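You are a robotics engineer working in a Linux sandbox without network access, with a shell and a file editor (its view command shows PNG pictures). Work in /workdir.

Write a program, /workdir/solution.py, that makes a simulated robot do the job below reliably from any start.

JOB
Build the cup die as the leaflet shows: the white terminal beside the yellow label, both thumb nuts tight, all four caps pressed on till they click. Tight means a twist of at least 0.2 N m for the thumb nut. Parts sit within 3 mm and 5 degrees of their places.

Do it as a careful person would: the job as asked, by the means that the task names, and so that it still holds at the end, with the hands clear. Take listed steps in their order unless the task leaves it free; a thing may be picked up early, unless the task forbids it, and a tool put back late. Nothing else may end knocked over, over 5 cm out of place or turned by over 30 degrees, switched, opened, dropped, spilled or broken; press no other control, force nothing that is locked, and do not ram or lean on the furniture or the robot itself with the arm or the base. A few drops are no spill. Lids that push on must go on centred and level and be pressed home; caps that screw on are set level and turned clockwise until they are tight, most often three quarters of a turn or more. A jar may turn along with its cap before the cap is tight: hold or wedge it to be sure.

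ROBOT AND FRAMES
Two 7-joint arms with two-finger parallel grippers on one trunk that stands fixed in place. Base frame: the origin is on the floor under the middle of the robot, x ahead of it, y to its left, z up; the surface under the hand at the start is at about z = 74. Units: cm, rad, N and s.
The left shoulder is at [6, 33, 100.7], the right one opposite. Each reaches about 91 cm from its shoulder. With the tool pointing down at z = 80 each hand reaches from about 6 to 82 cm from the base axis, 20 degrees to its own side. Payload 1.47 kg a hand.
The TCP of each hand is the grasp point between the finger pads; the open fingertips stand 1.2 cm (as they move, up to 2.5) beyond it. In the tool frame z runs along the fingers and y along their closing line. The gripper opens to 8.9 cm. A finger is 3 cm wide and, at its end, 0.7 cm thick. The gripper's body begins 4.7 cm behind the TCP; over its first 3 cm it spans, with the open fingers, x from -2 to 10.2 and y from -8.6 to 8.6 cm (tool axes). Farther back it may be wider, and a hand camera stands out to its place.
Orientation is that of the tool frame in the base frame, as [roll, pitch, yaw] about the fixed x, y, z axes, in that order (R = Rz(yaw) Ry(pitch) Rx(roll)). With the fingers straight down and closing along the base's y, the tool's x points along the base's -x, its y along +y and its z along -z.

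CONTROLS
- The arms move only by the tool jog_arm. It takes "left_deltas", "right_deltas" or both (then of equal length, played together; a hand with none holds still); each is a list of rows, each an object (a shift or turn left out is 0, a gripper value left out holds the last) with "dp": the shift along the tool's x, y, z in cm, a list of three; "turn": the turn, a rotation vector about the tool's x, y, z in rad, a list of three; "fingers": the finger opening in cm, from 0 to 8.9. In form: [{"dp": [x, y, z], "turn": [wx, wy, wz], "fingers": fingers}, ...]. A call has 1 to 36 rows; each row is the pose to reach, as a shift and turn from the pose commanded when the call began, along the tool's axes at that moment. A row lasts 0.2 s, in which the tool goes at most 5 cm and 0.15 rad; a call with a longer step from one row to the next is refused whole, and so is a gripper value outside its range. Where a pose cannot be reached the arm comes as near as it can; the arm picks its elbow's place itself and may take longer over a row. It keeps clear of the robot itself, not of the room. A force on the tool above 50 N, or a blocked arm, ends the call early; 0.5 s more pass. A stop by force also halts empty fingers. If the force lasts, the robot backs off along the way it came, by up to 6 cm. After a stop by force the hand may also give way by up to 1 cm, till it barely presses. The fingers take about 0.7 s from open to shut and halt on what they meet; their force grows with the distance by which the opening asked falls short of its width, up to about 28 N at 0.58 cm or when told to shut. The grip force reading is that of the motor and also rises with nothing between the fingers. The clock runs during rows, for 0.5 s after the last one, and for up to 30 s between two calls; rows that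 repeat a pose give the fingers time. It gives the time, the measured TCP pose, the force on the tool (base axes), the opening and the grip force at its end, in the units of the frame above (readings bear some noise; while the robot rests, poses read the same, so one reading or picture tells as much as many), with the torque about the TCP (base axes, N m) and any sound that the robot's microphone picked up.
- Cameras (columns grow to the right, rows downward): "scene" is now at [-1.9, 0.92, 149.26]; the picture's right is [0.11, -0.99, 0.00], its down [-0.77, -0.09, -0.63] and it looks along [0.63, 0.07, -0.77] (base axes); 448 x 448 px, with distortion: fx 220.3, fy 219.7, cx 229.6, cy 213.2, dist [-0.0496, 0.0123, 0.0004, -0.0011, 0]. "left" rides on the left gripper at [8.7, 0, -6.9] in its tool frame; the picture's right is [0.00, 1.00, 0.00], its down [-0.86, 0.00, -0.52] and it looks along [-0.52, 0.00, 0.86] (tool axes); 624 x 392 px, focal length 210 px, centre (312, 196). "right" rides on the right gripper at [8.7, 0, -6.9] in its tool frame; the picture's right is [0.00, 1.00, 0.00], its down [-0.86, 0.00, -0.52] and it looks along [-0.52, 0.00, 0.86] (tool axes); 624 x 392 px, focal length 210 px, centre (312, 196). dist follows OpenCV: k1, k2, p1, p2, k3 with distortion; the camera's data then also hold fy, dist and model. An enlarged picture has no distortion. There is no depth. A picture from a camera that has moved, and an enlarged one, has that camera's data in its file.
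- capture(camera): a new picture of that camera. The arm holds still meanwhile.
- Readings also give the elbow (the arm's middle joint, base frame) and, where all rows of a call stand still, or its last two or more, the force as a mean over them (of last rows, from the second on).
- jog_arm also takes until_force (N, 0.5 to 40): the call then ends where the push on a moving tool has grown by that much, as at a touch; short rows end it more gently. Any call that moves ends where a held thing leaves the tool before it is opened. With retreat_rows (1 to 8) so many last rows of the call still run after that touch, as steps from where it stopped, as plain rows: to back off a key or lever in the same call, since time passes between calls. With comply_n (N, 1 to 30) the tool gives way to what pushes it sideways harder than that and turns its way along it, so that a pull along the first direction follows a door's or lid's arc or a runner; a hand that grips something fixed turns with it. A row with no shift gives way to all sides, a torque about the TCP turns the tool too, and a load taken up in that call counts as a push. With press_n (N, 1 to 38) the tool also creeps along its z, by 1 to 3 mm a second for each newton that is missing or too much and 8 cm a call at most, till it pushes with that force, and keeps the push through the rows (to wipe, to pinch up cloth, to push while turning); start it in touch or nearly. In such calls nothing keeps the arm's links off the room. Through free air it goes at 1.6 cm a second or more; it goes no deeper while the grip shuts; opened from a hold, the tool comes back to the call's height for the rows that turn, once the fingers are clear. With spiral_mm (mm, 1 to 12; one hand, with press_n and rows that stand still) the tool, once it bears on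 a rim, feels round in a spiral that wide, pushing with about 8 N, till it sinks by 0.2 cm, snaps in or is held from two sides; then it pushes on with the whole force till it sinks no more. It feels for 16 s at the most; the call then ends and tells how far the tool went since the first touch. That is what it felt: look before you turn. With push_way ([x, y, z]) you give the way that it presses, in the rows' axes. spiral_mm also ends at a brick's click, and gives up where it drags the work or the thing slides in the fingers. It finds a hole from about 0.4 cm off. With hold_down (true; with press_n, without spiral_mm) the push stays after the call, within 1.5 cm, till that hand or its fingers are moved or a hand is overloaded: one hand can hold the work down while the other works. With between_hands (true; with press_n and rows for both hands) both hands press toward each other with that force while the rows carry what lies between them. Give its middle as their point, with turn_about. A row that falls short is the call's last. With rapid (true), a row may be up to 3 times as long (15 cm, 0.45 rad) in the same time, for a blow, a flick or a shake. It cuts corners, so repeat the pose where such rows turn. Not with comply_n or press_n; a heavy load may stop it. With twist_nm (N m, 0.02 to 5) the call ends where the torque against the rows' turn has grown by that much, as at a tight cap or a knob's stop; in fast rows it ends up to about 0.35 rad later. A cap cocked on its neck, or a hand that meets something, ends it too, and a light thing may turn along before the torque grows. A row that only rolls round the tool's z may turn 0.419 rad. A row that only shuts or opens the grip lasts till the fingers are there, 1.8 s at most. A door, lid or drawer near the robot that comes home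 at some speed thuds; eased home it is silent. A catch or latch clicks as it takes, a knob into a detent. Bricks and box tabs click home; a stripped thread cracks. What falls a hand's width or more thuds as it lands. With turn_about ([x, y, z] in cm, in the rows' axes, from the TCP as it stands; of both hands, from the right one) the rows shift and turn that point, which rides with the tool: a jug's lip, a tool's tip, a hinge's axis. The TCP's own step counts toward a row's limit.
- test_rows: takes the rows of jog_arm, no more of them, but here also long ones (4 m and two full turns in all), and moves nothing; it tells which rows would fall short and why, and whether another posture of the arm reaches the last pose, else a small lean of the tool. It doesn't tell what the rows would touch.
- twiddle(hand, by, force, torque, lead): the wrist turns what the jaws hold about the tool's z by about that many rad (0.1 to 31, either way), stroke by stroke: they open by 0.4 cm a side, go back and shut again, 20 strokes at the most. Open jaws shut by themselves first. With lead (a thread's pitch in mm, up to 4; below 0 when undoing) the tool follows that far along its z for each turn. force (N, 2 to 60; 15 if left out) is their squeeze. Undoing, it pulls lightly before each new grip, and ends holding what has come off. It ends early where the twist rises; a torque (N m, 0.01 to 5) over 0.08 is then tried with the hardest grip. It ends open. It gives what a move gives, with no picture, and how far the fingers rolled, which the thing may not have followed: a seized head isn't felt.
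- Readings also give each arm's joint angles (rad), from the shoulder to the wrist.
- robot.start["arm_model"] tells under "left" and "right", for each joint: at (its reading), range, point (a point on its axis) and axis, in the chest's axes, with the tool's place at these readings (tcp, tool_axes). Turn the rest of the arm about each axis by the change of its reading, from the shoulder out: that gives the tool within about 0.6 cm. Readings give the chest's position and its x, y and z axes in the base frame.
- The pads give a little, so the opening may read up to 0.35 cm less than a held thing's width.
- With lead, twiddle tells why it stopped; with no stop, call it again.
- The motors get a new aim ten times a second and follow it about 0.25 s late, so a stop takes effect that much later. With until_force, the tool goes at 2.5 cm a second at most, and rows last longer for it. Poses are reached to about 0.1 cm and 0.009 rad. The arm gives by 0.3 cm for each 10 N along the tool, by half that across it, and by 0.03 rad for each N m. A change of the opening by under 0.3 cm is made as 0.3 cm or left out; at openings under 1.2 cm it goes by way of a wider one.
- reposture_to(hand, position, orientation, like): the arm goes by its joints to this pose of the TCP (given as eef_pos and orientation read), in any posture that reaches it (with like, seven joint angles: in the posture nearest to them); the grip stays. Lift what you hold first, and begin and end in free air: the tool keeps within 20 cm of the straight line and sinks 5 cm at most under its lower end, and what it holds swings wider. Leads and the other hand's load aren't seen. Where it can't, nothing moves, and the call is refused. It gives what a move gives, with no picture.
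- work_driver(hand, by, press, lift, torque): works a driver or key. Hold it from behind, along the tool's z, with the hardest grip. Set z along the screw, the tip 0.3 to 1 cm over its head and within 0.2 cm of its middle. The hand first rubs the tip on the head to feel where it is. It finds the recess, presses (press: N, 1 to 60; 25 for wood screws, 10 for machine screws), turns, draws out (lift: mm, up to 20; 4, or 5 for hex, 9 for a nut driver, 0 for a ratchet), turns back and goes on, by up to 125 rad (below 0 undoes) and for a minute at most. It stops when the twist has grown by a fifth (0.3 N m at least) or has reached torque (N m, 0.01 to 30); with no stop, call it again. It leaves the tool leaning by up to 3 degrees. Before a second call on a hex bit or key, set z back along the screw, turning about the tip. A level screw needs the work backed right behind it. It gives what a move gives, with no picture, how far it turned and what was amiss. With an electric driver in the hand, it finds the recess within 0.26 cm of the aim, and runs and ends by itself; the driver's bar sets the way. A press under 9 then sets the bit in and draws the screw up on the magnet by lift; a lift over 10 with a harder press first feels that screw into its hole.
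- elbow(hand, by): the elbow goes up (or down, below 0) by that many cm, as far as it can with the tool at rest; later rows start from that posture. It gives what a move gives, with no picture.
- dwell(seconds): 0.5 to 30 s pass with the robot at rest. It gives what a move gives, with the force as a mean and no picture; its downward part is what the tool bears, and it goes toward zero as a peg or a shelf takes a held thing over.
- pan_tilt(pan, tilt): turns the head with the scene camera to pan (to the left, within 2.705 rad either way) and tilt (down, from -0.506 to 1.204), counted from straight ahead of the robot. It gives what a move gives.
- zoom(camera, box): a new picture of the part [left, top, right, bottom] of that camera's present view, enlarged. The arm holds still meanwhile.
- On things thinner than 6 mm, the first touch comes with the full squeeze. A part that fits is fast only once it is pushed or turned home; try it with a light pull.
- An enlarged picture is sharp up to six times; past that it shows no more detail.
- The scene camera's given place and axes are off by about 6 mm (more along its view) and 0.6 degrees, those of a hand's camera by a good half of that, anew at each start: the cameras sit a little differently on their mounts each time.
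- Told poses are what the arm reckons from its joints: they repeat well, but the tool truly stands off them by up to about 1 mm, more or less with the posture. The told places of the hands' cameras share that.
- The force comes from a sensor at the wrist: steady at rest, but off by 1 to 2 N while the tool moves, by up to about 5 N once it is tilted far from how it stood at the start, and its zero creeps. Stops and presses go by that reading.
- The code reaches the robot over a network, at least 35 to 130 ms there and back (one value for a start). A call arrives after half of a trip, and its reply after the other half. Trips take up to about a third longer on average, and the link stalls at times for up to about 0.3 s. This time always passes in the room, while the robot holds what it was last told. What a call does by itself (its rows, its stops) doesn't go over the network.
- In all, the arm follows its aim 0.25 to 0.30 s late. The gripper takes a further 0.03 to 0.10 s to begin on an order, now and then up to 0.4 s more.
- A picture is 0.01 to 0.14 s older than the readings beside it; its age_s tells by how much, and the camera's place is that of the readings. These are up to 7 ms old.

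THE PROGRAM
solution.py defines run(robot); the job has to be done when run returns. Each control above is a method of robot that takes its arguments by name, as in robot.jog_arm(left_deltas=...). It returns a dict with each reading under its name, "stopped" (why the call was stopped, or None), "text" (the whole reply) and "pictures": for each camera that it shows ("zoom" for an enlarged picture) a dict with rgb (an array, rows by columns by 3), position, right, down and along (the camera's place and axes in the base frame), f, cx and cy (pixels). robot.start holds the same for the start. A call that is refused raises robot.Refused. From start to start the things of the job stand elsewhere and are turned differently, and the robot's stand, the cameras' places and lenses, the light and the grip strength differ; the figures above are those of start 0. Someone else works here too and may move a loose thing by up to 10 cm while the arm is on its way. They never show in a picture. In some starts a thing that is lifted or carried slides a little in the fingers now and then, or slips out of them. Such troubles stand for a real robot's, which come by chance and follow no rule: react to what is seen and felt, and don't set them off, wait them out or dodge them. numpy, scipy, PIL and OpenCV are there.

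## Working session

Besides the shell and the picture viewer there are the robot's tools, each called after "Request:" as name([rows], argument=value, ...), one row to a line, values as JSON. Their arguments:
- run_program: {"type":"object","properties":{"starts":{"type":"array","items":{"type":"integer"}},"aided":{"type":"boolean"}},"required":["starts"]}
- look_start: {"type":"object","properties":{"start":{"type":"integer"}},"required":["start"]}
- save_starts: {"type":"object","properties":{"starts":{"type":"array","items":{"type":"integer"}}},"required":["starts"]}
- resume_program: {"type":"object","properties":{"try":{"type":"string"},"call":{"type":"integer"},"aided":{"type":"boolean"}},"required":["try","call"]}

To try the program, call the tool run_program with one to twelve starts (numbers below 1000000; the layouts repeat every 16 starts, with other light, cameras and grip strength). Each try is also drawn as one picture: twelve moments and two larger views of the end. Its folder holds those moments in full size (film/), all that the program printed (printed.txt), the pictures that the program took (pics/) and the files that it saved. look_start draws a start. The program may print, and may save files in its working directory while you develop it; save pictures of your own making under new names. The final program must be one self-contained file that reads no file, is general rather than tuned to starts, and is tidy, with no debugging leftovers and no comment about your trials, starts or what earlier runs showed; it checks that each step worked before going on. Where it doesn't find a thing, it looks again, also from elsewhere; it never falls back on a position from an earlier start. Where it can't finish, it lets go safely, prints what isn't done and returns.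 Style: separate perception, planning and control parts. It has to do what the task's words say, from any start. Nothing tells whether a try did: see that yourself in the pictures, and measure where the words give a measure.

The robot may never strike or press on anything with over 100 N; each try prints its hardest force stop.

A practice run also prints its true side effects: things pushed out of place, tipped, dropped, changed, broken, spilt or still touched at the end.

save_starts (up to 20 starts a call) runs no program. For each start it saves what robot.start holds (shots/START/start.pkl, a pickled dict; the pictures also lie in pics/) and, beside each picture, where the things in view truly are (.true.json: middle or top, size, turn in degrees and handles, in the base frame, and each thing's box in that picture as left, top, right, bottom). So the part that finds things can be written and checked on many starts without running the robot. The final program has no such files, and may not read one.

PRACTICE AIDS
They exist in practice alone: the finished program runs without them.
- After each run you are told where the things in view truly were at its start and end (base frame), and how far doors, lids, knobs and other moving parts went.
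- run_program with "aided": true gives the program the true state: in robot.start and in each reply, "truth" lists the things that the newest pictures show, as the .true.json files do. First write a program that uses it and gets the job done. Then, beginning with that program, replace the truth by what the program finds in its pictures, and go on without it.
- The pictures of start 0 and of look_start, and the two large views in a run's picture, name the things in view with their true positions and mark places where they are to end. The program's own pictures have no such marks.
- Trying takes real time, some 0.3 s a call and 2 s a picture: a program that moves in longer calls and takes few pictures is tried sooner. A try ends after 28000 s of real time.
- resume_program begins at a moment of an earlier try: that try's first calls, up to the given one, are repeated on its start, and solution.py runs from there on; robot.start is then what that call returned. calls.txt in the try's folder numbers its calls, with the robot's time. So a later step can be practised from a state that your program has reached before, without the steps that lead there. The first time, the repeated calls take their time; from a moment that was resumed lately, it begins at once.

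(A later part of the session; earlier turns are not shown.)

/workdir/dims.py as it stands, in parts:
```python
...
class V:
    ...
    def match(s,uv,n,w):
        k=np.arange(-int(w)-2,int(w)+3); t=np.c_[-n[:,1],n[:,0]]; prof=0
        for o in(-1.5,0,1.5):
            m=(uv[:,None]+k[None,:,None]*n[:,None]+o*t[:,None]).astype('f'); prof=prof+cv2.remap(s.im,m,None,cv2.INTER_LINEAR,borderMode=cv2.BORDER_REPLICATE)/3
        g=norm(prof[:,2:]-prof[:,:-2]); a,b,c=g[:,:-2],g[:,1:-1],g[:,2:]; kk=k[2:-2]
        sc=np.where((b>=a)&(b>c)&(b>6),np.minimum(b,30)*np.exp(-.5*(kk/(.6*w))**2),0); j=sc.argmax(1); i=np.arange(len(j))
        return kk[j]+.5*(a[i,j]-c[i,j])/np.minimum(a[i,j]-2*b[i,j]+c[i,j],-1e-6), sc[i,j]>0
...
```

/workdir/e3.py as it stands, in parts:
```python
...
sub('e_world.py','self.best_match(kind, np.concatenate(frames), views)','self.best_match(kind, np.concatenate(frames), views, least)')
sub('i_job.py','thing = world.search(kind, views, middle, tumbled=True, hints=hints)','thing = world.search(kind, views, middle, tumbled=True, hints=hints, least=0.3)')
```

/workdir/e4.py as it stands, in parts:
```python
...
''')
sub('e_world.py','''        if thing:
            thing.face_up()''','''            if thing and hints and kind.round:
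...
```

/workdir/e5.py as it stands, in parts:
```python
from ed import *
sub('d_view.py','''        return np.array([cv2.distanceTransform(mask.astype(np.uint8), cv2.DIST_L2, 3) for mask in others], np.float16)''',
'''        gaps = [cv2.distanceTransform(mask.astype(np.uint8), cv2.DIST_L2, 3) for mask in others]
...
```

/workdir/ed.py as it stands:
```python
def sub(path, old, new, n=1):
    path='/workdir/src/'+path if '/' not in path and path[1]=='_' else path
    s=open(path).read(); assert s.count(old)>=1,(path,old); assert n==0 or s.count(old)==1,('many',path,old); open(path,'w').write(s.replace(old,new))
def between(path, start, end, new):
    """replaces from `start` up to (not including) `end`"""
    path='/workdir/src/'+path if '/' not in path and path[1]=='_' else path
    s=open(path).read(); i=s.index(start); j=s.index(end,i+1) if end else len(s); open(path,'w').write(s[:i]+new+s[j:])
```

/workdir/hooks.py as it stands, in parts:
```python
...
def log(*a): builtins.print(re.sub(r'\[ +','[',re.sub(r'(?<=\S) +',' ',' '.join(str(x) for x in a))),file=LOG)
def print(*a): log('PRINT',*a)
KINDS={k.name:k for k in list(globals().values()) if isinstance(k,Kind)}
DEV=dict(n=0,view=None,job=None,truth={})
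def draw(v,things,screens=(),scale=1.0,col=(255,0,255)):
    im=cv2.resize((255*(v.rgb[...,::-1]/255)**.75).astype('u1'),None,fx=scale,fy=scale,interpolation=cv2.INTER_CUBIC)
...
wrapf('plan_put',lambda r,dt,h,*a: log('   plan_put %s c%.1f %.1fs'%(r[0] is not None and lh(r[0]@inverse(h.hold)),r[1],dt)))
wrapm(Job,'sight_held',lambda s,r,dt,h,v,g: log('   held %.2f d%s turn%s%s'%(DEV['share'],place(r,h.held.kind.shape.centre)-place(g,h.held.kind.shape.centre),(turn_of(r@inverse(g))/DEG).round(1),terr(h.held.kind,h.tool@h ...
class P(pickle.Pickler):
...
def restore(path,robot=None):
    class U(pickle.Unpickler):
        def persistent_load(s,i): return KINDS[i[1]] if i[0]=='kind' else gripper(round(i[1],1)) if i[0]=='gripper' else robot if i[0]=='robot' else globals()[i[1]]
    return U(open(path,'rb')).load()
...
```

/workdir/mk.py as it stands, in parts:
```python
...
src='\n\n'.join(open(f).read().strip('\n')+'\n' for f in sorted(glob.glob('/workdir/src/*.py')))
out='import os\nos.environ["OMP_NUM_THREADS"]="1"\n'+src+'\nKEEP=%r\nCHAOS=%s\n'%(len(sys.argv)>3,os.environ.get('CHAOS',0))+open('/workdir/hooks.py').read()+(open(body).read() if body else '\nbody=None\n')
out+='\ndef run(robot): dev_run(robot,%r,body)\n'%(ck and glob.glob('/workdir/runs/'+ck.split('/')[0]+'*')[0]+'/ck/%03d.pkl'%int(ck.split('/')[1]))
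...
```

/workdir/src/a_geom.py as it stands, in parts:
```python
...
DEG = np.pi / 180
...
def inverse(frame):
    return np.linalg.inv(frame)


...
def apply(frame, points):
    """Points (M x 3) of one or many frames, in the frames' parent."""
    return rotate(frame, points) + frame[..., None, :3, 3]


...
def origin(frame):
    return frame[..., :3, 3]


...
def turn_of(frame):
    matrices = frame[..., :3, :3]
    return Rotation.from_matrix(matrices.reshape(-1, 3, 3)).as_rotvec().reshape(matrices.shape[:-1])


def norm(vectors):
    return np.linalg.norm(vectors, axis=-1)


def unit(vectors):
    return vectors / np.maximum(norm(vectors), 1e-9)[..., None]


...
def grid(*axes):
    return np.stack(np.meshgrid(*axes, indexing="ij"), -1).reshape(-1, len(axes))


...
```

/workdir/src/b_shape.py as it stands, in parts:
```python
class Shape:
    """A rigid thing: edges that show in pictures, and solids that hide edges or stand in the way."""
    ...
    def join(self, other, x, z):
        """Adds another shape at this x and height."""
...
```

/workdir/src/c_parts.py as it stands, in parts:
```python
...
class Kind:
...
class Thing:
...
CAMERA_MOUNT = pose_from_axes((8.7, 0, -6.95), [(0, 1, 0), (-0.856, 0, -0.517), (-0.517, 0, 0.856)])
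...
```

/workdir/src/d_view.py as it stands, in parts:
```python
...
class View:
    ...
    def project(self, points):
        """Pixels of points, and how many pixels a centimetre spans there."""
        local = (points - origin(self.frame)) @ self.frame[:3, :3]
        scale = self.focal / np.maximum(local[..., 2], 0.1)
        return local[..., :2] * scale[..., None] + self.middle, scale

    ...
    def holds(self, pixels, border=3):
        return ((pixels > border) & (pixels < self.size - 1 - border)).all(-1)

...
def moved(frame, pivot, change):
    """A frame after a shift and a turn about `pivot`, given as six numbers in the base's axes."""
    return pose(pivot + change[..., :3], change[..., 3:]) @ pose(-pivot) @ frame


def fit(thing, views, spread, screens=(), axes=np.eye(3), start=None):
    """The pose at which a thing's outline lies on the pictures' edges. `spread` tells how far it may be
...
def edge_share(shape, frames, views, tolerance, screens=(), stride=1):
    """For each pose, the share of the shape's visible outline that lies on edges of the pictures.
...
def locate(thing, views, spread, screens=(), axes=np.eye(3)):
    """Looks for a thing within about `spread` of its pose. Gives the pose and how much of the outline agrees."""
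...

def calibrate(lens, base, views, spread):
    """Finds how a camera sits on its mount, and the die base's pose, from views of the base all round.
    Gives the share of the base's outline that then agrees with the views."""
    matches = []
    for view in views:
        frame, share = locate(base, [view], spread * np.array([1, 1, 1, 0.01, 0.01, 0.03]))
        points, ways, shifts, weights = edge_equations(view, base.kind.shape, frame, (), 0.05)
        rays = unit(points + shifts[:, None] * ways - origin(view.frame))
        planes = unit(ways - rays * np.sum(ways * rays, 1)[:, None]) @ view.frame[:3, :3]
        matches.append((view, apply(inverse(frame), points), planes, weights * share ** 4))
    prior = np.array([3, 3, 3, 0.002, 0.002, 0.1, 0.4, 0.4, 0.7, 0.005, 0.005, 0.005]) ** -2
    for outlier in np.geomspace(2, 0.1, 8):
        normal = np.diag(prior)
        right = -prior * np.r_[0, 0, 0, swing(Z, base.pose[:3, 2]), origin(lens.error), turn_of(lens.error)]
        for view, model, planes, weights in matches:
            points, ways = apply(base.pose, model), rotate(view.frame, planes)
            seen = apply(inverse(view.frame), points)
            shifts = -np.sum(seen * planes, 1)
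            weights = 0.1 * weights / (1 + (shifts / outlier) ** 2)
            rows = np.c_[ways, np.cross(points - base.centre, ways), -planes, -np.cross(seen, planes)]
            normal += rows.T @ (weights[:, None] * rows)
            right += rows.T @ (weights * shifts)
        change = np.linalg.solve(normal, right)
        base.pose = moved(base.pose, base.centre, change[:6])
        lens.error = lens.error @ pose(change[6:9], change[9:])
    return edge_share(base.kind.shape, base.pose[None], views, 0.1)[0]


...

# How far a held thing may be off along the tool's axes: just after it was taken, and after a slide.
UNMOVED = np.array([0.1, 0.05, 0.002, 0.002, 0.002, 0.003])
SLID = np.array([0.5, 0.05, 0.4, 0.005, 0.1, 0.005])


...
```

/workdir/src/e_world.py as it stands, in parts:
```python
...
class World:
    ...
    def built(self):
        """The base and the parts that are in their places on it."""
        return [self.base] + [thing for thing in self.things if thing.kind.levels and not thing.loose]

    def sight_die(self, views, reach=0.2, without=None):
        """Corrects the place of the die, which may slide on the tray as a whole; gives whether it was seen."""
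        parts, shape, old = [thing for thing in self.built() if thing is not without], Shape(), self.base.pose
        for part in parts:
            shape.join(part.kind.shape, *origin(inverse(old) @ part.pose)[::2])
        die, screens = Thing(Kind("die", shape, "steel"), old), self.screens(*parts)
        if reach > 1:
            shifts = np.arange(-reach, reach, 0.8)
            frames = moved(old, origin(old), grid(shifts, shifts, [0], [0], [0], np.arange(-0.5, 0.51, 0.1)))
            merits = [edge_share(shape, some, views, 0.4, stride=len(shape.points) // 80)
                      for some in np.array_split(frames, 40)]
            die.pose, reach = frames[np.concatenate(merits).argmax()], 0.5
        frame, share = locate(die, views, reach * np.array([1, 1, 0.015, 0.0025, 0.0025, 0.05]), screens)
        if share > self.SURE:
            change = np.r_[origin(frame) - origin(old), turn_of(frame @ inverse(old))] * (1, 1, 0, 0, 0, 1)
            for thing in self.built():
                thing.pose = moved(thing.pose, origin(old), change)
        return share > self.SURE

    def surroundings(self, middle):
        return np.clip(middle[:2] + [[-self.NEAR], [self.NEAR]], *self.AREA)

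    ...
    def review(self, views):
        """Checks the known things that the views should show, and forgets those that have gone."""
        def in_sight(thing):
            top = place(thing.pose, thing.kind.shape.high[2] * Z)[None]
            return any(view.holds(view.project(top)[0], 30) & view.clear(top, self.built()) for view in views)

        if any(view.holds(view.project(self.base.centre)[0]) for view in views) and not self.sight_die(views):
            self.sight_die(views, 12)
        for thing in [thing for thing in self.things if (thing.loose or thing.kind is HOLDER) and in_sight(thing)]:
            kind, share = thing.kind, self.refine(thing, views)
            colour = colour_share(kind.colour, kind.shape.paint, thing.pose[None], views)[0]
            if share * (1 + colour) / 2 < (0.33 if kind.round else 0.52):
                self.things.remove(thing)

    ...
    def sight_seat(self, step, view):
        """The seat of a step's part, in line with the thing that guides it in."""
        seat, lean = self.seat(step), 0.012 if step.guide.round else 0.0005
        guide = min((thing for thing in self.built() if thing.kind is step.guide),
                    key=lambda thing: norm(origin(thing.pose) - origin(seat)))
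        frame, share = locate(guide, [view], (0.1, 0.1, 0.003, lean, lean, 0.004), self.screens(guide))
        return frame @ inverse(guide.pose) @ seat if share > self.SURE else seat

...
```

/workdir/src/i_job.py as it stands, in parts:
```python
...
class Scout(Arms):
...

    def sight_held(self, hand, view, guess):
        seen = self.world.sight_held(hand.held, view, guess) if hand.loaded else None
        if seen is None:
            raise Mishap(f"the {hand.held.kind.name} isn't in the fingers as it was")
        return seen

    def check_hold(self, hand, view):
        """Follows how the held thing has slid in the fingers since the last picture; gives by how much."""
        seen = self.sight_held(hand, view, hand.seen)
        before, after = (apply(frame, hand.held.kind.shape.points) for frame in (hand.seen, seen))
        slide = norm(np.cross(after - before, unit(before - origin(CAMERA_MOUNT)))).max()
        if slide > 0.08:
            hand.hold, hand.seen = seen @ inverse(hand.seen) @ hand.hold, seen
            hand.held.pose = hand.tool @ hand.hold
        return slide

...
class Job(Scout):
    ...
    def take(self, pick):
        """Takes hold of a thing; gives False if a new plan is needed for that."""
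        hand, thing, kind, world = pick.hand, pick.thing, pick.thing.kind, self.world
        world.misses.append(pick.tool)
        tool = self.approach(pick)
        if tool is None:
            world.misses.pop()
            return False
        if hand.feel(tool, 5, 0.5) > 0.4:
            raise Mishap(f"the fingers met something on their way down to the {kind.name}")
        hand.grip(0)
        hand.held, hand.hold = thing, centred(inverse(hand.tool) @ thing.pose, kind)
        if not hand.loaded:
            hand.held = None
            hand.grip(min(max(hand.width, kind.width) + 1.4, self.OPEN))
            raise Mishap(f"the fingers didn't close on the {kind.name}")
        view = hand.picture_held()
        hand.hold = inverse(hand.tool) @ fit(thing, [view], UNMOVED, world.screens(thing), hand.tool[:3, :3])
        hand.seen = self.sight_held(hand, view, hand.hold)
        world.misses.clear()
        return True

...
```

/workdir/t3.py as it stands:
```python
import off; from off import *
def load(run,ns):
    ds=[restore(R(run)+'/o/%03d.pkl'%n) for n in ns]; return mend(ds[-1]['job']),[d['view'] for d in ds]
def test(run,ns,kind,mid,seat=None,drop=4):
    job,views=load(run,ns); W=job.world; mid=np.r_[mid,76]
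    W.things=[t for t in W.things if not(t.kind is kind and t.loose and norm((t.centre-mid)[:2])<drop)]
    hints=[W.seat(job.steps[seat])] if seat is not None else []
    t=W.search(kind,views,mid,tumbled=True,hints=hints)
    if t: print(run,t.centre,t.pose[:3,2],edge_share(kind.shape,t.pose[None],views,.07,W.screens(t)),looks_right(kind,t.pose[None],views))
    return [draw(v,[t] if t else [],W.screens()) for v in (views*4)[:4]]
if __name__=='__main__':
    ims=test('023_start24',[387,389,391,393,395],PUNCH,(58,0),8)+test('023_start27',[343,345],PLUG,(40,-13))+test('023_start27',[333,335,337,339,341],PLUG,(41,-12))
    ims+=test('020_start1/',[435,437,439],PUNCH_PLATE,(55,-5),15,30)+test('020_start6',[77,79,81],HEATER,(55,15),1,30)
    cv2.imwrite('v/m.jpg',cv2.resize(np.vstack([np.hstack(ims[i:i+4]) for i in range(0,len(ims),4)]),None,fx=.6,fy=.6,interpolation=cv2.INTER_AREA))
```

```bash
cd /workdir && cat > e6.py <<'E'
from ed import *
sub('d_view.py','''# How far a held thing may be off along the tool's axes: just after it was taken, and after a slide.
UNMOVED = np.array([0.1, 0.05, 0.002, 0.002, 0.002, 0.003])
SLID = np.array([0.5, 0.05, 0.4, 0.005, 0.1, 0.005])
''','''# How far a held thing may be off, along the pads, across them and downward: just after it was taken,
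# after it has sunk under its own weight, and at worst.
UNMOVED = np.array([0.1, 0.05, 0.002, 0.002, 0.002, 0.003])
SUNK = np.array([0.07, 0.05, 0.4, 0.005, 0.1, 0.005])
SLID = np.array([0.5, 0.05, 0.4, 0.005, 0.1, 0.005])
''')
between('e_world.py','    def sight_held(self',None,'''    def sight_held(self, thing, view, guess, spread):
        """The pose in the tool's frame at which a held thing seems to be, or None."""
        across = view.tool[:3, 1]
        along = unit(np.cross(across, Z))
        axes = np.c_[along, across, np.cross(along, across)]
        seen, screens = Thing(thing.kind, view.tool @ guess), self.screens(thing)
        frame, share = locate(seen, [view], SLID / 5, screens, axes)
        if share < 0.8:
            frame, share = likelier((frame, share), locate(seen, [view], SLID, screens, axes))
        return inverse(view.tool) @ fit(seen, [view], spread, screens, axes, frame) if share > self.SURE else None
''')
sub('d_view.py','''def calibrate(lens''','''def likelier(*findings):
    return max(findings, key=lambda finding: finding[1])


def calibrate(lens''')
between('e_world.py','    def sight_die(self','    def surroundings','''    def sight_die(self, views, without=None, reach=0):
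        """Corrects the place of the die, which may slide on the tray as a whole; gives whether it was seen.
        If it isn't clearly where it was, it is looked for within `reach`."""
        parts, shape, old = [thing for thing in self.built() if thing is not without], Shape(), self.base.pose
        for part in parts:
            shape.join(part.kind.shape, *origin(inverse(old) @ part.pose)[::2])
        die, screens = Thing(Kind("die", shape, "steel"), old), self.screens(*parts)
        spread = np.array([0.2, 0.2, 0.003, 0.0005, 0.0005, 0.01])
        frame, share = locate(die, views, spread, screens)
        if reach and share < self.PROVEN:
            shifts = np.arange(-reach, reach, 0.8)
            frames = moved(old, origin(old), grid(shifts, shifts, [0], [0], [0], np.arange(-0.5, 0.51, 0.1)))
            merits = [edge_share(shape, some, views, 0.4, stride=len(shape.points) // 80)
                      for some in np.array_split(frames, 40)]
            die.pose = frames[np.concatenate(merits).argmax()]
            frame, share = likelier((frame, share), locate(die, views, 2.5 * spread, screens))
        if share > self.SURE:
            change = np.r_[origin(frame) - origin(old), turn_of(frame @ inverse(old))] * (1, 1, 0, 0, 0, 1)
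            for thing in self.built():
                thing.pose = moved(thing.pose, origin(old), change)
        return share > self.SURE

''')
sub('e_world.py','''        if any(view.holds(view.project(self.base.centre)[0]) for view in views) and not self.sight_die(views):
            self.sight_die(views, 12)
''','''        if any(view.holds(view.project(self.base.centre)[0]) for view in views):
            self.sight_die(views, reach=12)
''')
sub('e_world.py','''        return frame @ inverse(guide.pose) @ seat if share > self.SURE else seat''','''        return frame @ inverse(guide.pose) @ seat if share > self.LIKELY else seat''')
sub('i_job.py','''    def sight_held(self, hand, view, guess):
        seen = self.world.sight_held(hand.held, view, guess) if hand.loaded else None''','''    def sight_held(self, hand, view, guess, spread):
        seen = self.world.sight_held(hand.held, view, guess, spread) if hand.loaded else None''')
sub('i_job.py','self.sight_held(hand, view, hand.seen)','self.sight_held(hand, view, hand.seen, SUNK)')
sub('i_job.py','self.sight_held(hand, view, hand.hold)','self.sight_held(hand, view, hand.hold, SLID)')
sub('/workdir/hooks.py',"lambda s,r,dt,h,v,g: log('   held","lambda s,r,dt,h,v,g,sp: log('   held")
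E
python e6.py; cat > t21.py <<'E'
from t3 import *
off.LOG=open('/dev/null','w')
def held_cases(pattern,kinds):
    for r in sorted(glob.glob('/workdir/runs/%s*'%pattern)):
        n=0;prev=''
        for l in open(r+'/log.txt'):
            m=re.match(r'(\d+) [LR]',l)
            if m: n=int(m[1]); prev=l
            m=re.match(r'=== (?!MISHAP)(?:left |right )?(.*) \(check',l)
            if m: step=m[1]
            if l.startswith('   held') and step in kinds and os.path.exists(r+'/o/%03d.pkl'%(n+1)): yield r[-2:],n+1,step,r+'/o/%03d.pkl'%(n+1),'f0.0' in prev,l.strip()
if __name__=='__main__':
  for run,n,step,f,first,l in held_cases(sys.argv[1],sys.argv[2:]):
    d=restore(f); job=d['job']; W=job.world; v=d['view']; h=d['hand']; t=h.held
    if first:
        hold=inverse(h.tool)@fit(t,[v],UNMOVED,W.screens(t),h.tool[:3,:3]); seen=W.sight_held(t,v,hold,SLID); seen2=seen; print(run,n,step,'first',origin(seen)-origin(hold)); continue
    out=''
    for sp,g in((SLID,seen),(SUNK,seen2)):
        s=W.sight_held(t,v,g,sp); b,a=(apply(fr,t.kind.shape.points) for fr in(g,s)); slide=norm(np.cross(a-b,unit(b-origin(CAMERA_MOUNT)))).max()
        out+=' | tip %s turn %.1f slide %.2f'%(origin(s)-origin(g),turn_of(s@inverse(g))[1]/DEG,slide)
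        if slide>.08:
            if sp is SLID: seen=s
            else: seen2=s
    print('     ',n,out,flush=True)
E
time python t21.py 026 'guide pillar'
```

```text
49 374 guide pillar first [ 0.55 -0.03 -0.04]
49 405 guide pillar first [-0.09 -0.01  0.12]
      407  | tip [-0.23  0.01  0.34] turn 1.0 slide 0.08 | tip [-0.11  0.    0.03] turn -0.3 slide 0.08
      409  | tip [-0.03  0.01  0.12] turn 0.5 slide 0.05 | tip [-0.02  0.    0.09] turn 0.3 slide 0.03
49 470 guide pillar first [-0.05  0.01  0.11]
      472  | tip [-0.05  0.   -0.04] turn -0.4 slide 0.07 | tip [-0.05  0.   -0.04] turn -0.5 slide 0.07
      474  | tip [-0.1  -0.01  0.01] turn -0.4 slide 0.09 | tip [-0.08 -0.01 -0.05] turn -0.6 slide 0.10
49 498 guide pillar first [-0.08  0.01  0.02]
      500  | tip [0.19 0.03 0.18] turn 2.0 slide 0.27 | tip [0.18 0.03 0.19] turn 2.1 slide 0.27
      502  | tip [-0.06  0.01  0.07] turn 0.2 slide 0.02 | tip [-0.03  0.01  0.02] turn -0.0 slide 0.02
51 438 guide pillar first [-0.54  0.07  0.21]
      440  | tip [ 0.34 -0.    0.07] turn 2.1 slide 0.34 | tip [ 0.29 -0.01  0.2 ] turn 2.6 slide 0.36
      442  | tip [ 0.19 -0.    0.16] turn 3.1 slide 0.27 | tip [ 0.27 -0.02 -0.  ] turn 3.0 slide 0.26
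      444  | tip [ 0.03  0.01 -0.04] turn 0.4 slide 0.06 | tip [ 0.    0.02 -0.  ] turn -0.0 slide 0.02
51 460 guide pillar first [-0.15 -0.03 -0.03]
      462  | tip [0.23 0.01 0.14] turn 2.1 slide 0.29 | tip [0.22 0.01 0.17] turn 2.2 slide 0.29
      464  | tip [-0.01  0.    0.  ] turn 0.0 slide 0.01 | tip [-0.    0.   -0.01] turn -0.1 slide 0.01
54 309 guide pillar first [-0.26  0.02  0.06]
      311  | tip [ 0.23 -0.   -0.01] turn 1.0 slide 0.20 | tip [ 0.19 -0.    0.06] turn 1.4 slide 0.20
      313  | tip [-0.04 -0.    0.  ] turn -0.2 slide 0.04 | tip [-0.02 -0.   -0.04] turn -0.4 slide 0.04
54 326 guide pillar first [-0.2   0.02  0.05]
      328  | tip [0.26 0.01 0.  ] turn 1.3 slide 0.24 | tip [0.22 0.01 0.11] turn 1.8 slide 0.26
      330  | tip [-0.07 -0.01  0.03] turn -0.1 slide 0.05 | tip [-0.03 -0.   -0.02] turn -0.3 slide 0.04
58 410 guide pillar first [-0.09 -0.    0.01]
      412  | tip [ 0.13 -0.01  0.01] turn 0.7 slide 0.12 | tip [ 0.12 -0.01  0.03] turn 0.8 slide 0.12
      414  | tip [-0.02 -0.   -0.01] turn -0.2 slide 0.02 | tip [-0.01 -0.   -0.02] turn -0.3 slide 0.02
58 428 guide pillar first [ 0.02  0.01 -0.05]
      430  | tip [ 0.18  0.   -0.04] turn 0.6 slide 0.14 | tip [0.15 0.   0.01] turn 0.8 slide 0.14
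      432  | tip [-0.03  0.    0.02] turn -0.0 slide 0.02 | tip [-0.01  0.   -0.02] turn -0.2 slide 0.02
59 384 guide pillar first [-0.25 -0.    0.07]
      386  | tip [ 0.27 -0.   -0.08] turn 0.9 slide 0.20 | tip [ 0.2  -0.    0.07] turn 1.3 slide 0.21
      388  | tip [ 0.09 -0.01  0.02] turn 0.5 slide 0.09 | tip [ 0.01 -0.   -0.12] turn -0.6 slide 0.05
59 400 guide pillar first [-0.08  0.03  0.08]
      402  | tip [0.15 0.02 0.07] turn 1.1 slide 0.17 | tip [0.13 0.02 0.11] turn 1.3 slide 0.18
      404  | tip [-0.04 -0.01 -0.03] turn -0.4 slide 0.05 | tip [-0.03 -0.01 -0.05] turn -0.5 slide 0.05
60 379 guide pillar first [-0.3  -0.01  0.03]
      381  | tip [ 0.34 -0.01 -0.03] turn 1.3 slide 0.28 | tip [ 0.26 -0.01  0.14] turn 1.9 slide 0.30
      383  | tip [-0.09 -0.    0.08] turn 0.1 slide 0.04 | tip [-0.03 -0.   -0.02] turn -0.2 slide 0.03
60 395 guide pillar first [-0.47  0.01  0.17]
      397  | tip [-0.02 -0.04  0.09] turn 0.5 slide 0.05 | tip [-0.   -0.04  0.07] turn 0.4 slide 0.05
      399  | tip [-0.07 -0.03  0.07] turn 0.2 slide 0.04 | tip [-0.04 -0.03  0.03] turn 0.0 slide 0.03
61 324 guide pillar first [-0.19 -0.02  0.01]
      326  | tip [0.19 0.01 0.05] turn 1.3 slide 0.19 | tip [0.17 0.01 0.08] turn 1.4 slide 0.20
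      328  | tip [-0.01  0.   -0.02] turn -0.2 slide 0.02 | tip [-0.01  0.   -0.03] turn -0.3 slide 0.02
61 340 guide pillar first [-0.15  0.01 -0.  ]
      342  | tip [0.16 0.01 0.04] turn 1.1 slide 0.16 | tip [0.14 0.01 0.07] turn 1.2 slide 0.16
      344  | tip [-0.02 -0.   -0.01] turn -0.2 slide 0.02 | tip [-0.02 -0.   -0.02] turn -0.2 slide 0.03
63 317 guide pillar first [-0.07  0.02  0.08]
      319  | tip [0.03 0.05 0.03] turn 0.3 slide 0.06 | tip [0.02 0.04 0.05] turn 0.4 slide 0.06
      321  | tip [ 0.09  0.04 -0.01] turn 0.4 slide 0.09 | tip [0.05 0.04 0.07] turn 0.6 slide 0.09
63 360 guide pillar first [-0.02 -0.01 -0.02]
      362  | tip [-0.04 -0.01 -0.  ] turn -0.2 slide 0.04 | tip [-0.04 -0.01 -0.01] turn -0.2 slide 0.04
      364  | tip [-0.08 -0.01  0.01] turn -0.4 slide 0.07 | tip [-0.07 -0.01 -0.01] turn -0.5 slide 0.07
63 380 guide pillar first [-0.19  0.04  0.02]
      382  | tip [0.24 0.01 0.18] turn 2.4 slide 0.31 | tip [0.23 0.01 0.2 ] turn 2.5 slide 0.31
      384  | tip [-0.05  0.    0.06] turn 0.2 slide 0.03 | tip [-0.03  0.    0.01] turn -0.1 slide 0.02
real	0m59.431s
user	0m59.028s
sys	0m0.380s
```

```bash
cd /workdir && cat > t22.py <<'E'
import re,glob,sys,numpy as np
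np.set_printoptions(precision=2,suppress=True)
A=lambda s: np.array(s.split(),float)
for r in sorted(glob.glob('/workdir/runs/%s*'%sys.argv[1])):
    step=None;plan=None
    for l in open(r+'/log.txt'):
        m=re.match(r'=== (?!MISHAP)(?:left |right )?(.*) \(check',l)
        if m: step=m[1]; plan=None
        if step not in sys.argv[2:]: continue
        m=re.match(r' +plan_put p\[(.*?)\] head (\S+) tilt (\S+)',l)
        if m: plan=A(m[1]); h=np.radians(float(m[2])); tilt=m[3]; ax=np.array([[-np.cos(h),-np.sin(h),0],[-np.sin(h),np.cos(h),0],[0,0,1]]); start=None; gaps=[]
        m=re.match(r' +locate\[sight_(die|seat)\].* d\[(.*?)\]',l)
        if m and plan is not None and start is None: plan=plan+A(m[2])
        m=re.match(r'(\d+) [LR] (.*?)p\[(.*?)\]',l)
        if m and plan is not None:
            if 'until_=3' in m[2] and start is None: start=last
            last=A(m[3])
            if re.match(r'1r f[1-9]',m[2]) and start is not None: print(r[-2:],m[1],step,'tilt',tilt,'start-plan',(ax@(start-plan))[:2],'end-plan',(ax@(last-plan)),'gaps',gaps); plan=None
        m=re.match(r'PRINT gap (\S+)',l)
        if m: gaps.append(float(m[1]))
E
python t22.py 026 'guide pillar'; python t22.py 026 'rubber spring' 'pillar cap' 'punch cap' 'ejector plug'
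```

```text
49 488 guide pillar tilt 0 start-plan [ 0.15 -0.01] end-plan [ 0.05 -0.06 -0.02] gaps [2.58, 1.02, 0.84, 0.82, -0.04]
49 516 guide pillar tilt 8 start-plan [ 0.21 -0.08] end-plan [0.   0.06 0.21] gaps [2.48, 1.04, 0.91, 0.78, 0.64, 0.36, 0.02]
51 450 guide pillar tilt 0 start-plan [ 0.4  -0.02] end-plan [ 0.44 -0.08  0.47] gaps [2.71, 2.71, 0.1]
51 475 guide pillar tilt 0 start-plan [ 0.13 -0.13] end-plan [ 0.04 -0.09  0.22] gaps [2.61, 1.09, 1.01, 0.04]
54 315 guide pillar tilt 0 start-plan [ 0.03 -0.07] end-plan [ 0.01 -0.07 -0.14] gaps [-0.11]
54 332 guide pillar tilt 0 start-plan [-0.03 -0.05] end-plan [-0.01 -0.03 -0.14] gaps [-0.16]
58 418 guide pillar tilt 0 start-plan [ 0.11 -0.01] end-plan [ 0.1  -0.05  0.18] gaps [2.51, 0.12]
58 438 guide pillar tilt -0 start-plan [-0.1  -0.02] end-plan [-0.12 -0.12 -0.08] gaps [2.55, 0.75, -0.07]
59 390 guide pillar tilt 8 start-plan [-0.05  0.1 ] end-plan [-0.01  0.16 -0.16] gaps [-0.09]
59 414 guide pillar tilt 8 start-plan [0.17 0.1 ] end-plan [ 0.14  0.08 -0.1 ] gaps [2.7, 2.47, 1.77, 1.4, -0.17]
60 385 guide pillar tilt 8 start-plan [-0.19 -0.08] end-plan [-0.17 -0.13 -0.1 ] gaps [-0.06]
60 403 guide pillar tilt 8 start-plan [ 0.08 -0.02] end-plan [ 0.03 -0.    0.16] gaps [2.76, 0.1]
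61 330 guide pillar tilt 0 start-plan [-0.03  0.03] end-plan [-0.09  0.02 -0.08] gaps [-0.16]
61 350 guide pillar tilt 0 start-plan [-0.05  0.05] end-plan [-0.13 -0.03  0.23] gaps [2.61, 0.27, 0.17]
63 368 guide pillar tilt 0 start-plan [ 0.01 -0.12] end-plan [ 0.06  0.04 -0.07] gaps [2.65, -0.07]
63 396 guide pillar tilt 8 start-plan [ 0.3  -0.05] end-plan [0.13 0.02 0.  ] gaps [2.33, 2.28, -0.2]
49 118 ejector plug tilt -0 start-plan [-0.01  0.13] end-plan [-0.05  0.18 -0.1 ] gaps [1.01, -0.01]
49 160 ejector plug tilt 0 start-plan [ 0.18 -0.04] end-plan [ 0.16 -0.22  0.45] gaps [1.02, 0.95, 0.91, 0.4]
49 533 rubber spring tilt 0 start-plan [ 0.15 -0.03] end-plan [0.09 0.01 0.06] gaps [0.01]
49 550 rubber spring tilt -0 start-plan [ 0.15 -0.02] end-plan [ 0.05 -0.06 -0.32] gaps [-0.32]
49 593 pillar cap tilt 0 start-plan [-0.02 -0.08] end-plan [-0.02 -0.09  0.19] gaps [0.18]
49 826 pillar cap tilt -8 start-plan [-0.14 -0.02] end-plan [-0.15 -0.07  0.19] gaps [0.13]
49 851 punch cap tilt -8 start-plan [-0.    0.06] end-plan [0.01 0.   0.09] gaps [0.1]
49 876 punch cap tilt -0 start-plan [-0.03 -0.05] end-plan [-0.03 -0.06  0.09] gaps [0.07]
51 112 ejector plug tilt 0 start-plan [-0.04  0.05] end-plan [-0.19  0.26  0.5 ] gaps [1.03, 0.94, 0.92, 0.61]
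51 149 ejector plug tilt 0 start-plan [ 0.02 -0.01] end-plan [-0.12 -0.04  0.05] gaps [0.83]
51 535 rubber spring tilt 0 start-plan [0.18 0.07] end-plan [0.16 0.06 0.03] gaps [-0.03]
51 563 rubber spring tilt 0 start-plan [ 0.12 -0.16] end-plan [ 0.05 -0.1   0.05] gaps [0.0]
51 597 pillar cap tilt -0 start-plan [ 0.06 -0.06] end-plan [ 0.04 -0.08  0.15] gaps [0.93, 0.1]
51 625 pillar cap tilt 0 start-plan [ 0.05 -0.05] end-plan [-0.03 -0.03  0.17] gaps [0.98, 0.15]
51 655 punch cap tilt -15 start-plan [ 0.06 -0.05] end-plan [ 0.05 -0.09  0.14] gaps [0.7, 0.53, 0.1]
51 682 punch cap tilt -0 start-plan [ 0.07 -0.14] end-plan [ 0.02 -0.19  0.06] gaps [0.78, 0.04]
54 111 ejector plug tilt -0 start-plan [-0.08 -0.02] end-plan [-0.23  0.01 -0.03] gaps [0.97, 0.78]
54 146 ejector plug tilt 0 start-plan [ 0.02 -0.01] end-plan [-0.03  0.03  0.34] gaps [0.79]
54 349 rubber spring tilt 0 start-plan [ 0.15 -0.02] end-plan [ 0.04 -0.13 -0.35] gaps [-0.28]
54 367 rubber spring tilt 0 start-plan [ 0.03 -0.  ] end-plan [-0.04 -0.04 -0.33] gaps [-0.25]
54 405 pillar cap tilt -0 start-plan [0.01 0.  ] end-plan [0.06 0.06 0.15] gaps [0.13]
54 430 pillar cap tilt -0 start-plan [ 0.03 -0.03] end-plan [ 0.05 -0.1   0.17] gaps [0.16]
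54 455 punch cap tilt -8 start-plan [-0.02 -0.13] end-plan [-0.   -0.08  0.14] gaps [0.09]
54 482 punch cap tilt 0 start-plan [ 0.03 -0.11] end-plan [-0.04 -0.09  0.11] gaps [0.09]
58 148 ejector plug tilt 0 start-plan [0.05 0.11] end-plan [ 0.09  0.06 -0.07] gaps [0.03]
58 247 ejector plug tilt 0 start-plan [0.03 0.02] end-plan [ 0.01 -0.05  0.86] gaps [1.05, 0.92, 0.84]
58 455 rubber spring tilt -0 start-plan [0.15 0.04] end-plan [ 0.02 -0.06 -0.28] gaps [-0.32]
58 483 rubber spring tilt 0 start-plan [ 0.13 -0.03] end-plan [ 0.04 -0.14 -0.18] gaps [-0.19]
58 517 pillar cap tilt 0 start-plan [-0.1  -0.01] end-plan [-0.14 -0.    0.17] gaps [0.15]
58 544 pillar cap tilt -0 start-plan [ 0.02 -0.09] end-plan [ 0.08 -0.12  0.15] gaps [0.13]
58 571 punch cap tilt -8 start-plan [ 0.04 -0.04] end-plan [ 0.12 -0.01  0.07] gaps [0.64, 0.04]
58 596 punch cap tilt 0 start-plan [-0.07  0.04] end-plan [-0.04  0.06  0.14] gaps [0.1]
59 172 ejector plug tilt 0 start-plan [0.01 0.05] end-plan [-0.11  0.03  0.27] gaps [1.02, 0.82]
59 209 ejector plug tilt 0 start-plan [-0.02  0.06] end-plan [ 0.04 -0.01  0.63] gaps [1.03, 0.81]
59 431 rubber spring tilt 8 start-plan [0.07 0.17] end-plan [-0.03  0.04  0.05] gaps [0.09]
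59 450 rubber spring tilt -0 start-plan [ 0.31 -0.1 ] end-plan [ 0.14 -0.02 -0.21] gaps [7.33, -0.33]
59 497 pillar cap tilt 8 start-plan [0.04 0.04] end-plan [ 0.03 -0.01  0.18] gaps [0.14]
59 527 pillar cap tilt -0 start-plan [0.   0.03] end-plan [0.05 0.   0.16] gaps [0.1]
59 554 punch cap tilt -0 start-plan [0.02 0.09] end-plan [0.06 0.07 0.12] gaps [0.74, 0.11]
59 586 punch cap tilt -0 start-plan [-0.14  0.05] end-plan [-0.36 -0.06  0.04] gaps [1.01, 1.01, 1.01, 0.12]
59 629 punch cap tilt -0 start-plan [ 0.21 -0.01] end-plan [0.19 0.06 0.11] gaps [0.76, 0.1]
60 143 ejector plug tilt 0 start-plan [ 0.14 -0.  ] end-plan [ 0.08  0.01 -0.08] gaps [1.06, 0.01]
60 181 ejector plug tilt 0 start-plan [ 0.07 -0.05] end-plan [-0.1  -0.05  0.35] gaps [0.85]
60 441 rubber spring tilt 8 start-plan [ 0.19 -0.05] end-plan [-0.06 -0.1   0.51] gaps [0.18, 0.18, 0.18, 0.15]
60 458 rubber spring tilt -0 start-plan [ 0.21 -0.04] end-plan [-0.01 -0.05 -0.3 ] gaps [-0.22]
60 505 pillar cap tilt 8 start-plan [ 0.09 -0.13] end-plan [-0.04 -0.1   0.2 ] gaps [0.22]
60 535 pillar cap tilt -0 start-plan [-0.05  0.1 ] end-plan [-0.14  0.1   0.07] gaps [0.92, 0.11]
60 606 punch cap tilt -0 start-plan [0.06 0.13] end-plan [-0.06  0.1   0.  ] gaps [0.74, 0.09]
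60 699 punch cap tilt -0 start-plan [0.15 0.08] end-plan [0.01 0.1  0.03] gaps [0.15]
61 124 ejector plug tilt 0 start-plan [0.   0.04] end-plan [-0.06  0.14  0.16] gaps [0.75]
61 161 ejector plug tilt 0 start-plan [-0.04  0.08] end-plan [-0.05  0.04  0.68] gaps [1.04, 1.03, 0.84]
61 367 rubber spring tilt 0 start-plan [0.22 0.04] end-plan [ 0.14 -0.1   0.12] gaps [-0.02]
61 384 rubber spring tilt 0 start-plan [0.01 0.19] end-plan [ 0.    0.14 -0.12] gaps [-0.14]
61 440 pillar cap tilt -0 start-plan [-0.11  0.03] end-plan [-0.04  0.    0.18] gaps [0.14]
61 468 pillar cap tilt -0 start-plan [-0.06  0.07] end-plan [-0.05 -0.    0.16] gaps [0.91, 0.11]
61 493 punch cap tilt -8 start-plan [0.12 0.09] end-plan [0.03 0.04 0.14] gaps [0.13]
61 526 punch cap tilt -0 start-plan [ 0.24 -0.15] end-plan [-0.25  0.12  0.02] gaps [0.91, 0.92, 0.95, -0.01]
63 100 ejector plug tilt 0 start-plan [ 0.04 -0.08] end-plan [ 0.01 -0.04 -0.1 ] gaps [-0.03]
63 138 ejector plug tilt -0 start-plan [0.11 0.05] end-plan [-0.17 -0.08 -0.25] gaps [0.85, 0.78]
63 413 rubber spring tilt 8 start-plan [-0.05  0.09] end-plan [-0.05  0.14 -0.35] gaps [-0.31]
63 449 rubber spring tilt -0 start-plan [0.13 0.11] end-plan [-0.1   0.15 -0.24] gaps [7.35, 2.73, 1.43, 0.72, -0.31]
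63 496 pillar cap tilt 8 start-plan [0.07 0.06] end-plan [0.2  0.1  0.16] gaps [0.15]
63 524 pillar cap tilt 0 start-plan [0.06 0.01] end-plan [ 0.12 -0.05  0.14] gaps [0.11]
63 549 punch cap tilt -0 start-plan [ 0.08 -0.07] end-plan [ 0.1  -0.06  0.12] gaps [0.12]
63 577 punch cap tilt 0 start-plan [-0.    0.01] end-plan [0.04 0.03 0.23] gaps [0.2]
```

```bash
cd /workdir && cat > t23.py <<'E'
from t21 import *
import collections
S=collections.defaultdict(list)
for run,n,step,f,first,l in held_cases('026',list(KINDS)):
    d=restore(f); job=d['job']; W=job.world; v=d['view']; h=d['hand']; t=h.held
    if t is None: continue
    if first:
        hold=inverse(h.tool)@fit(t,[v],UNMOVED,W.screens(t),h.tool[:3,:3]); seen=W.sight_held(t,v,hold,SLID); cur=hold; continue
    a=W.sight_held(t,v,hold,SUNK); b=W.sight_held(t,v,hold,SUNK*(.5,1,1,1,1,1)); s=W.sight_held(t,v,seen,SLID); c=s@inverse(seen)@hold
    S[step].append((run,n,*[np.r_[origin(x)-origin(hold),turn_of(x@inverse(hold))[1]/DEG] for x in(a,b,c)]))
pickle.dump(dict(S),open('v/held.pkl','wb'))
for k,rows in S.items():
    print(k,len(rows))
    for i,name in enumerate(('abs.07','abs.035','diff')):
        a=np.array([r[2+i] for r in rows]); print('   %-8s med'%name,np.median(a,0),'p80|.|',np.percentile(np.abs(a),80,axis=0),'max',np.abs(a).max(0))
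E
time python t23.py
```

```text
insulating plate 16
   abs.07   med [-0.01 -0.    0.07 -0.23] p80|.| [0.03 0.01 0.1  0.43] max [0.04 0.03 0.12 0.64]
   abs.035  med [-0.01 -0.    0.07 -0.23] p80|.| [0.03 0.01 0.1  0.43] max [0.03 0.03 0.12 0.64]
   diff     med [ 0.    0.    0.02 -0.07] p80|.| [0.04 0.01 0.03 0.14] max [0.05 0.02 0.05 0.39]
heater plate 16
   abs.07   med [-0.01  0.01  0.09 -0.3 ] p80|.| [0.02 0.04 0.13 0.39] max [0.04 0.06 0.16 0.5 ]
   abs.035  med [-0.01  0.01  0.09 -0.29] p80|.| [0.02 0.04 0.13 0.39] max [0.04 0.06 0.16 0.5 ]
   diff     med [-0.01  0.    0.01 -0.04] p80|.| [0.01 0.   0.02 0.07] max [0.02 0.   0.04 0.11]
ejector plug 32
   abs.07   med [-0.1   0.    0.13 -0.02] p80|.| [0.13 0.01 0.15 0.45] max [0.18 0.01 0.21 0.62]
   abs.035  med [-0.04  0.    0.07  0.24] p80|.| [0.06 0.01 0.09 0.58] max [0.09 0.02 0.11 1.42]
   diff     med [ 0.   -0.   -0.   -0.06] p80|.| [0.04 0.   0.04 0.23] max [0.08 0.01 0.08 0.5 ]
cavity block 16
   abs.07   med [-0.02  0.01  0.09  0.02] p80|.| [0.05 0.03 0.11 0.57] max [0.07 0.05 0.15 0.94]
   abs.035  med [-0.02  0.01  0.09  0.02] p80|.| [0.05 0.03 0.11 0.58] max [0.07 0.04 0.15 0.93]
   diff     med [-0.01  0.    0.01  0.01] p80|.| [0.02 0.01 0.02 0.22] max [0.07 0.02 0.03 0.51]
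thumb nut 32
   abs.07   med [-0.07  0.    0.08  0.19] p80|.| [0.08 0.01 0.11 0.79] max [0.14 0.02 0.15 1.77]
   abs.035  med [-0.    0.    0.03  0.66] p80|.| [0.01 0.01 0.05 1.05] max [0.04 0.02 0.07 2.02]
   diff     med [-0.08 -0.    0.07 -0.25] p80|.| [0.11 0.   0.09 0.81] max [0.16 0.01 0.13 1.18]
cup punch 32
   abs.07   med [-0.05 -0.01  0.06  0.14] p80|.| [0.09 0.01 0.13 0.37] max [0.09 0.02 0.46 0.62]
   abs.035  med [-0.04 -0.01  0.04  0.09] p80|.| [0.06 0.01 0.09 0.3 ] max [0.07 0.02 0.42 0.49]
   diff     med [-0.02 -0.01  0.03  0.2 ] p80|.| [0.03 0.01 0.05 0.32] max [0.05 0.01 0.36 0.55]
draw ring 32
   abs.07   med [-0.06  0.01  0.07  0.06] p80|.| [0.09 0.02 0.16 0.38] max [0.11 0.04 0.59 1.17]
   abs.035  med [-0.02  0.01  0.04  0.25] p80|.| [0.03 0.02 0.1  0.62] max [0.03 0.04 0.59 1.03]
   diff     med [-0.02  0.    0.03 -0.28] p80|.| [0.04 0.01 0.06 0.48] max [0.07 0.02 0.58 1.1 ]
guide pillar 37
   abs.07   med [0.01 0.01 0.03 0.22] p80|.| [0.13 0.04 0.09 1.06] max [0.34 0.07 0.26 3.1 ]
   abs.035  med [0.01 0.01 0.02 0.2 ] p80|.| [0.11 0.04 0.1  1.07] max [0.25 0.07 0.24 2.96]
   diff     med [0.17 0.   0.04 1.04] p80|.| [0.24 0.02 0.14 2.04] max [0.42 0.05 0.36 4.97]
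rubber spring 34
   abs.07   med [-0.07  0.01  0.08  0.22] p80|.| [0.16 0.01 0.2  1.67] max [0.38 0.03 0.67 2.  ]
   abs.035  med [-0.04  0.01  0.06  0.2 ] p80|.| [0.09 0.01 0.16 1.65] max [0.16 0.04 0.38 1.98]
   diff     med [-0.04  0.    0.04  0.02] p80|.| [0.05 0.01 0.05 1.13] max [0.16 0.01 0.3  1.86]
punch plate 16
   abs.07   med [-0.03 -0.    0.06  0.28] p80|.| [0.06 0.01 0.18 0.71] max [0.19 0.05 0.22 1.08]
   abs.035  med [-0.02 -0.    0.06  0.35] p80|.| [0.04 0.01 0.11 0.66] max [0.05 0.05 0.21 1.05]
   diff     med [-0.02  0.    0.02  0.15] p80|.| [0.03 0.01 0.04 0.45] max [0.05 0.01 0.11 1.64]
pillar cap 39
   abs.07   med [-0.06  0.    0.07  0.21] p80|.| [0.1  0.01 0.12 0.57] max [0.14 0.01 0.17 1.36]
   abs.035  med [-0.01  0.    0.04  0.34] p80|.| [0.04 0.01 0.06 1.12] max [0.06 0.01 0.1  1.81]
   diff     med [-0.06  0.    0.05 -0.22] p80|.| [0.11 0.   0.09 0.5 ] max [0.13 0.01 0.12 0.98]
punch cap 34
   abs.07   med [-0.05  0.    0.06  0.25] p80|.| [0.09 0.01 0.11 0.6 ] max [0.14 0.01 0.17 2.18]
   abs.035  med [-0.01  0.    0.04  0.4 ] p80|.| [0.04 0.01 0.05 0.88] max [0.05 0.02 0.08 2.75]
   diff     med [-0.04  0.    0.05 -0.16] p80|.| [0.08 0.   0.08 0.34] max [0.14 0.01 0.14 0.52]
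real	6m32.624s
user	6m29.062s
sys	0m2.129s
```

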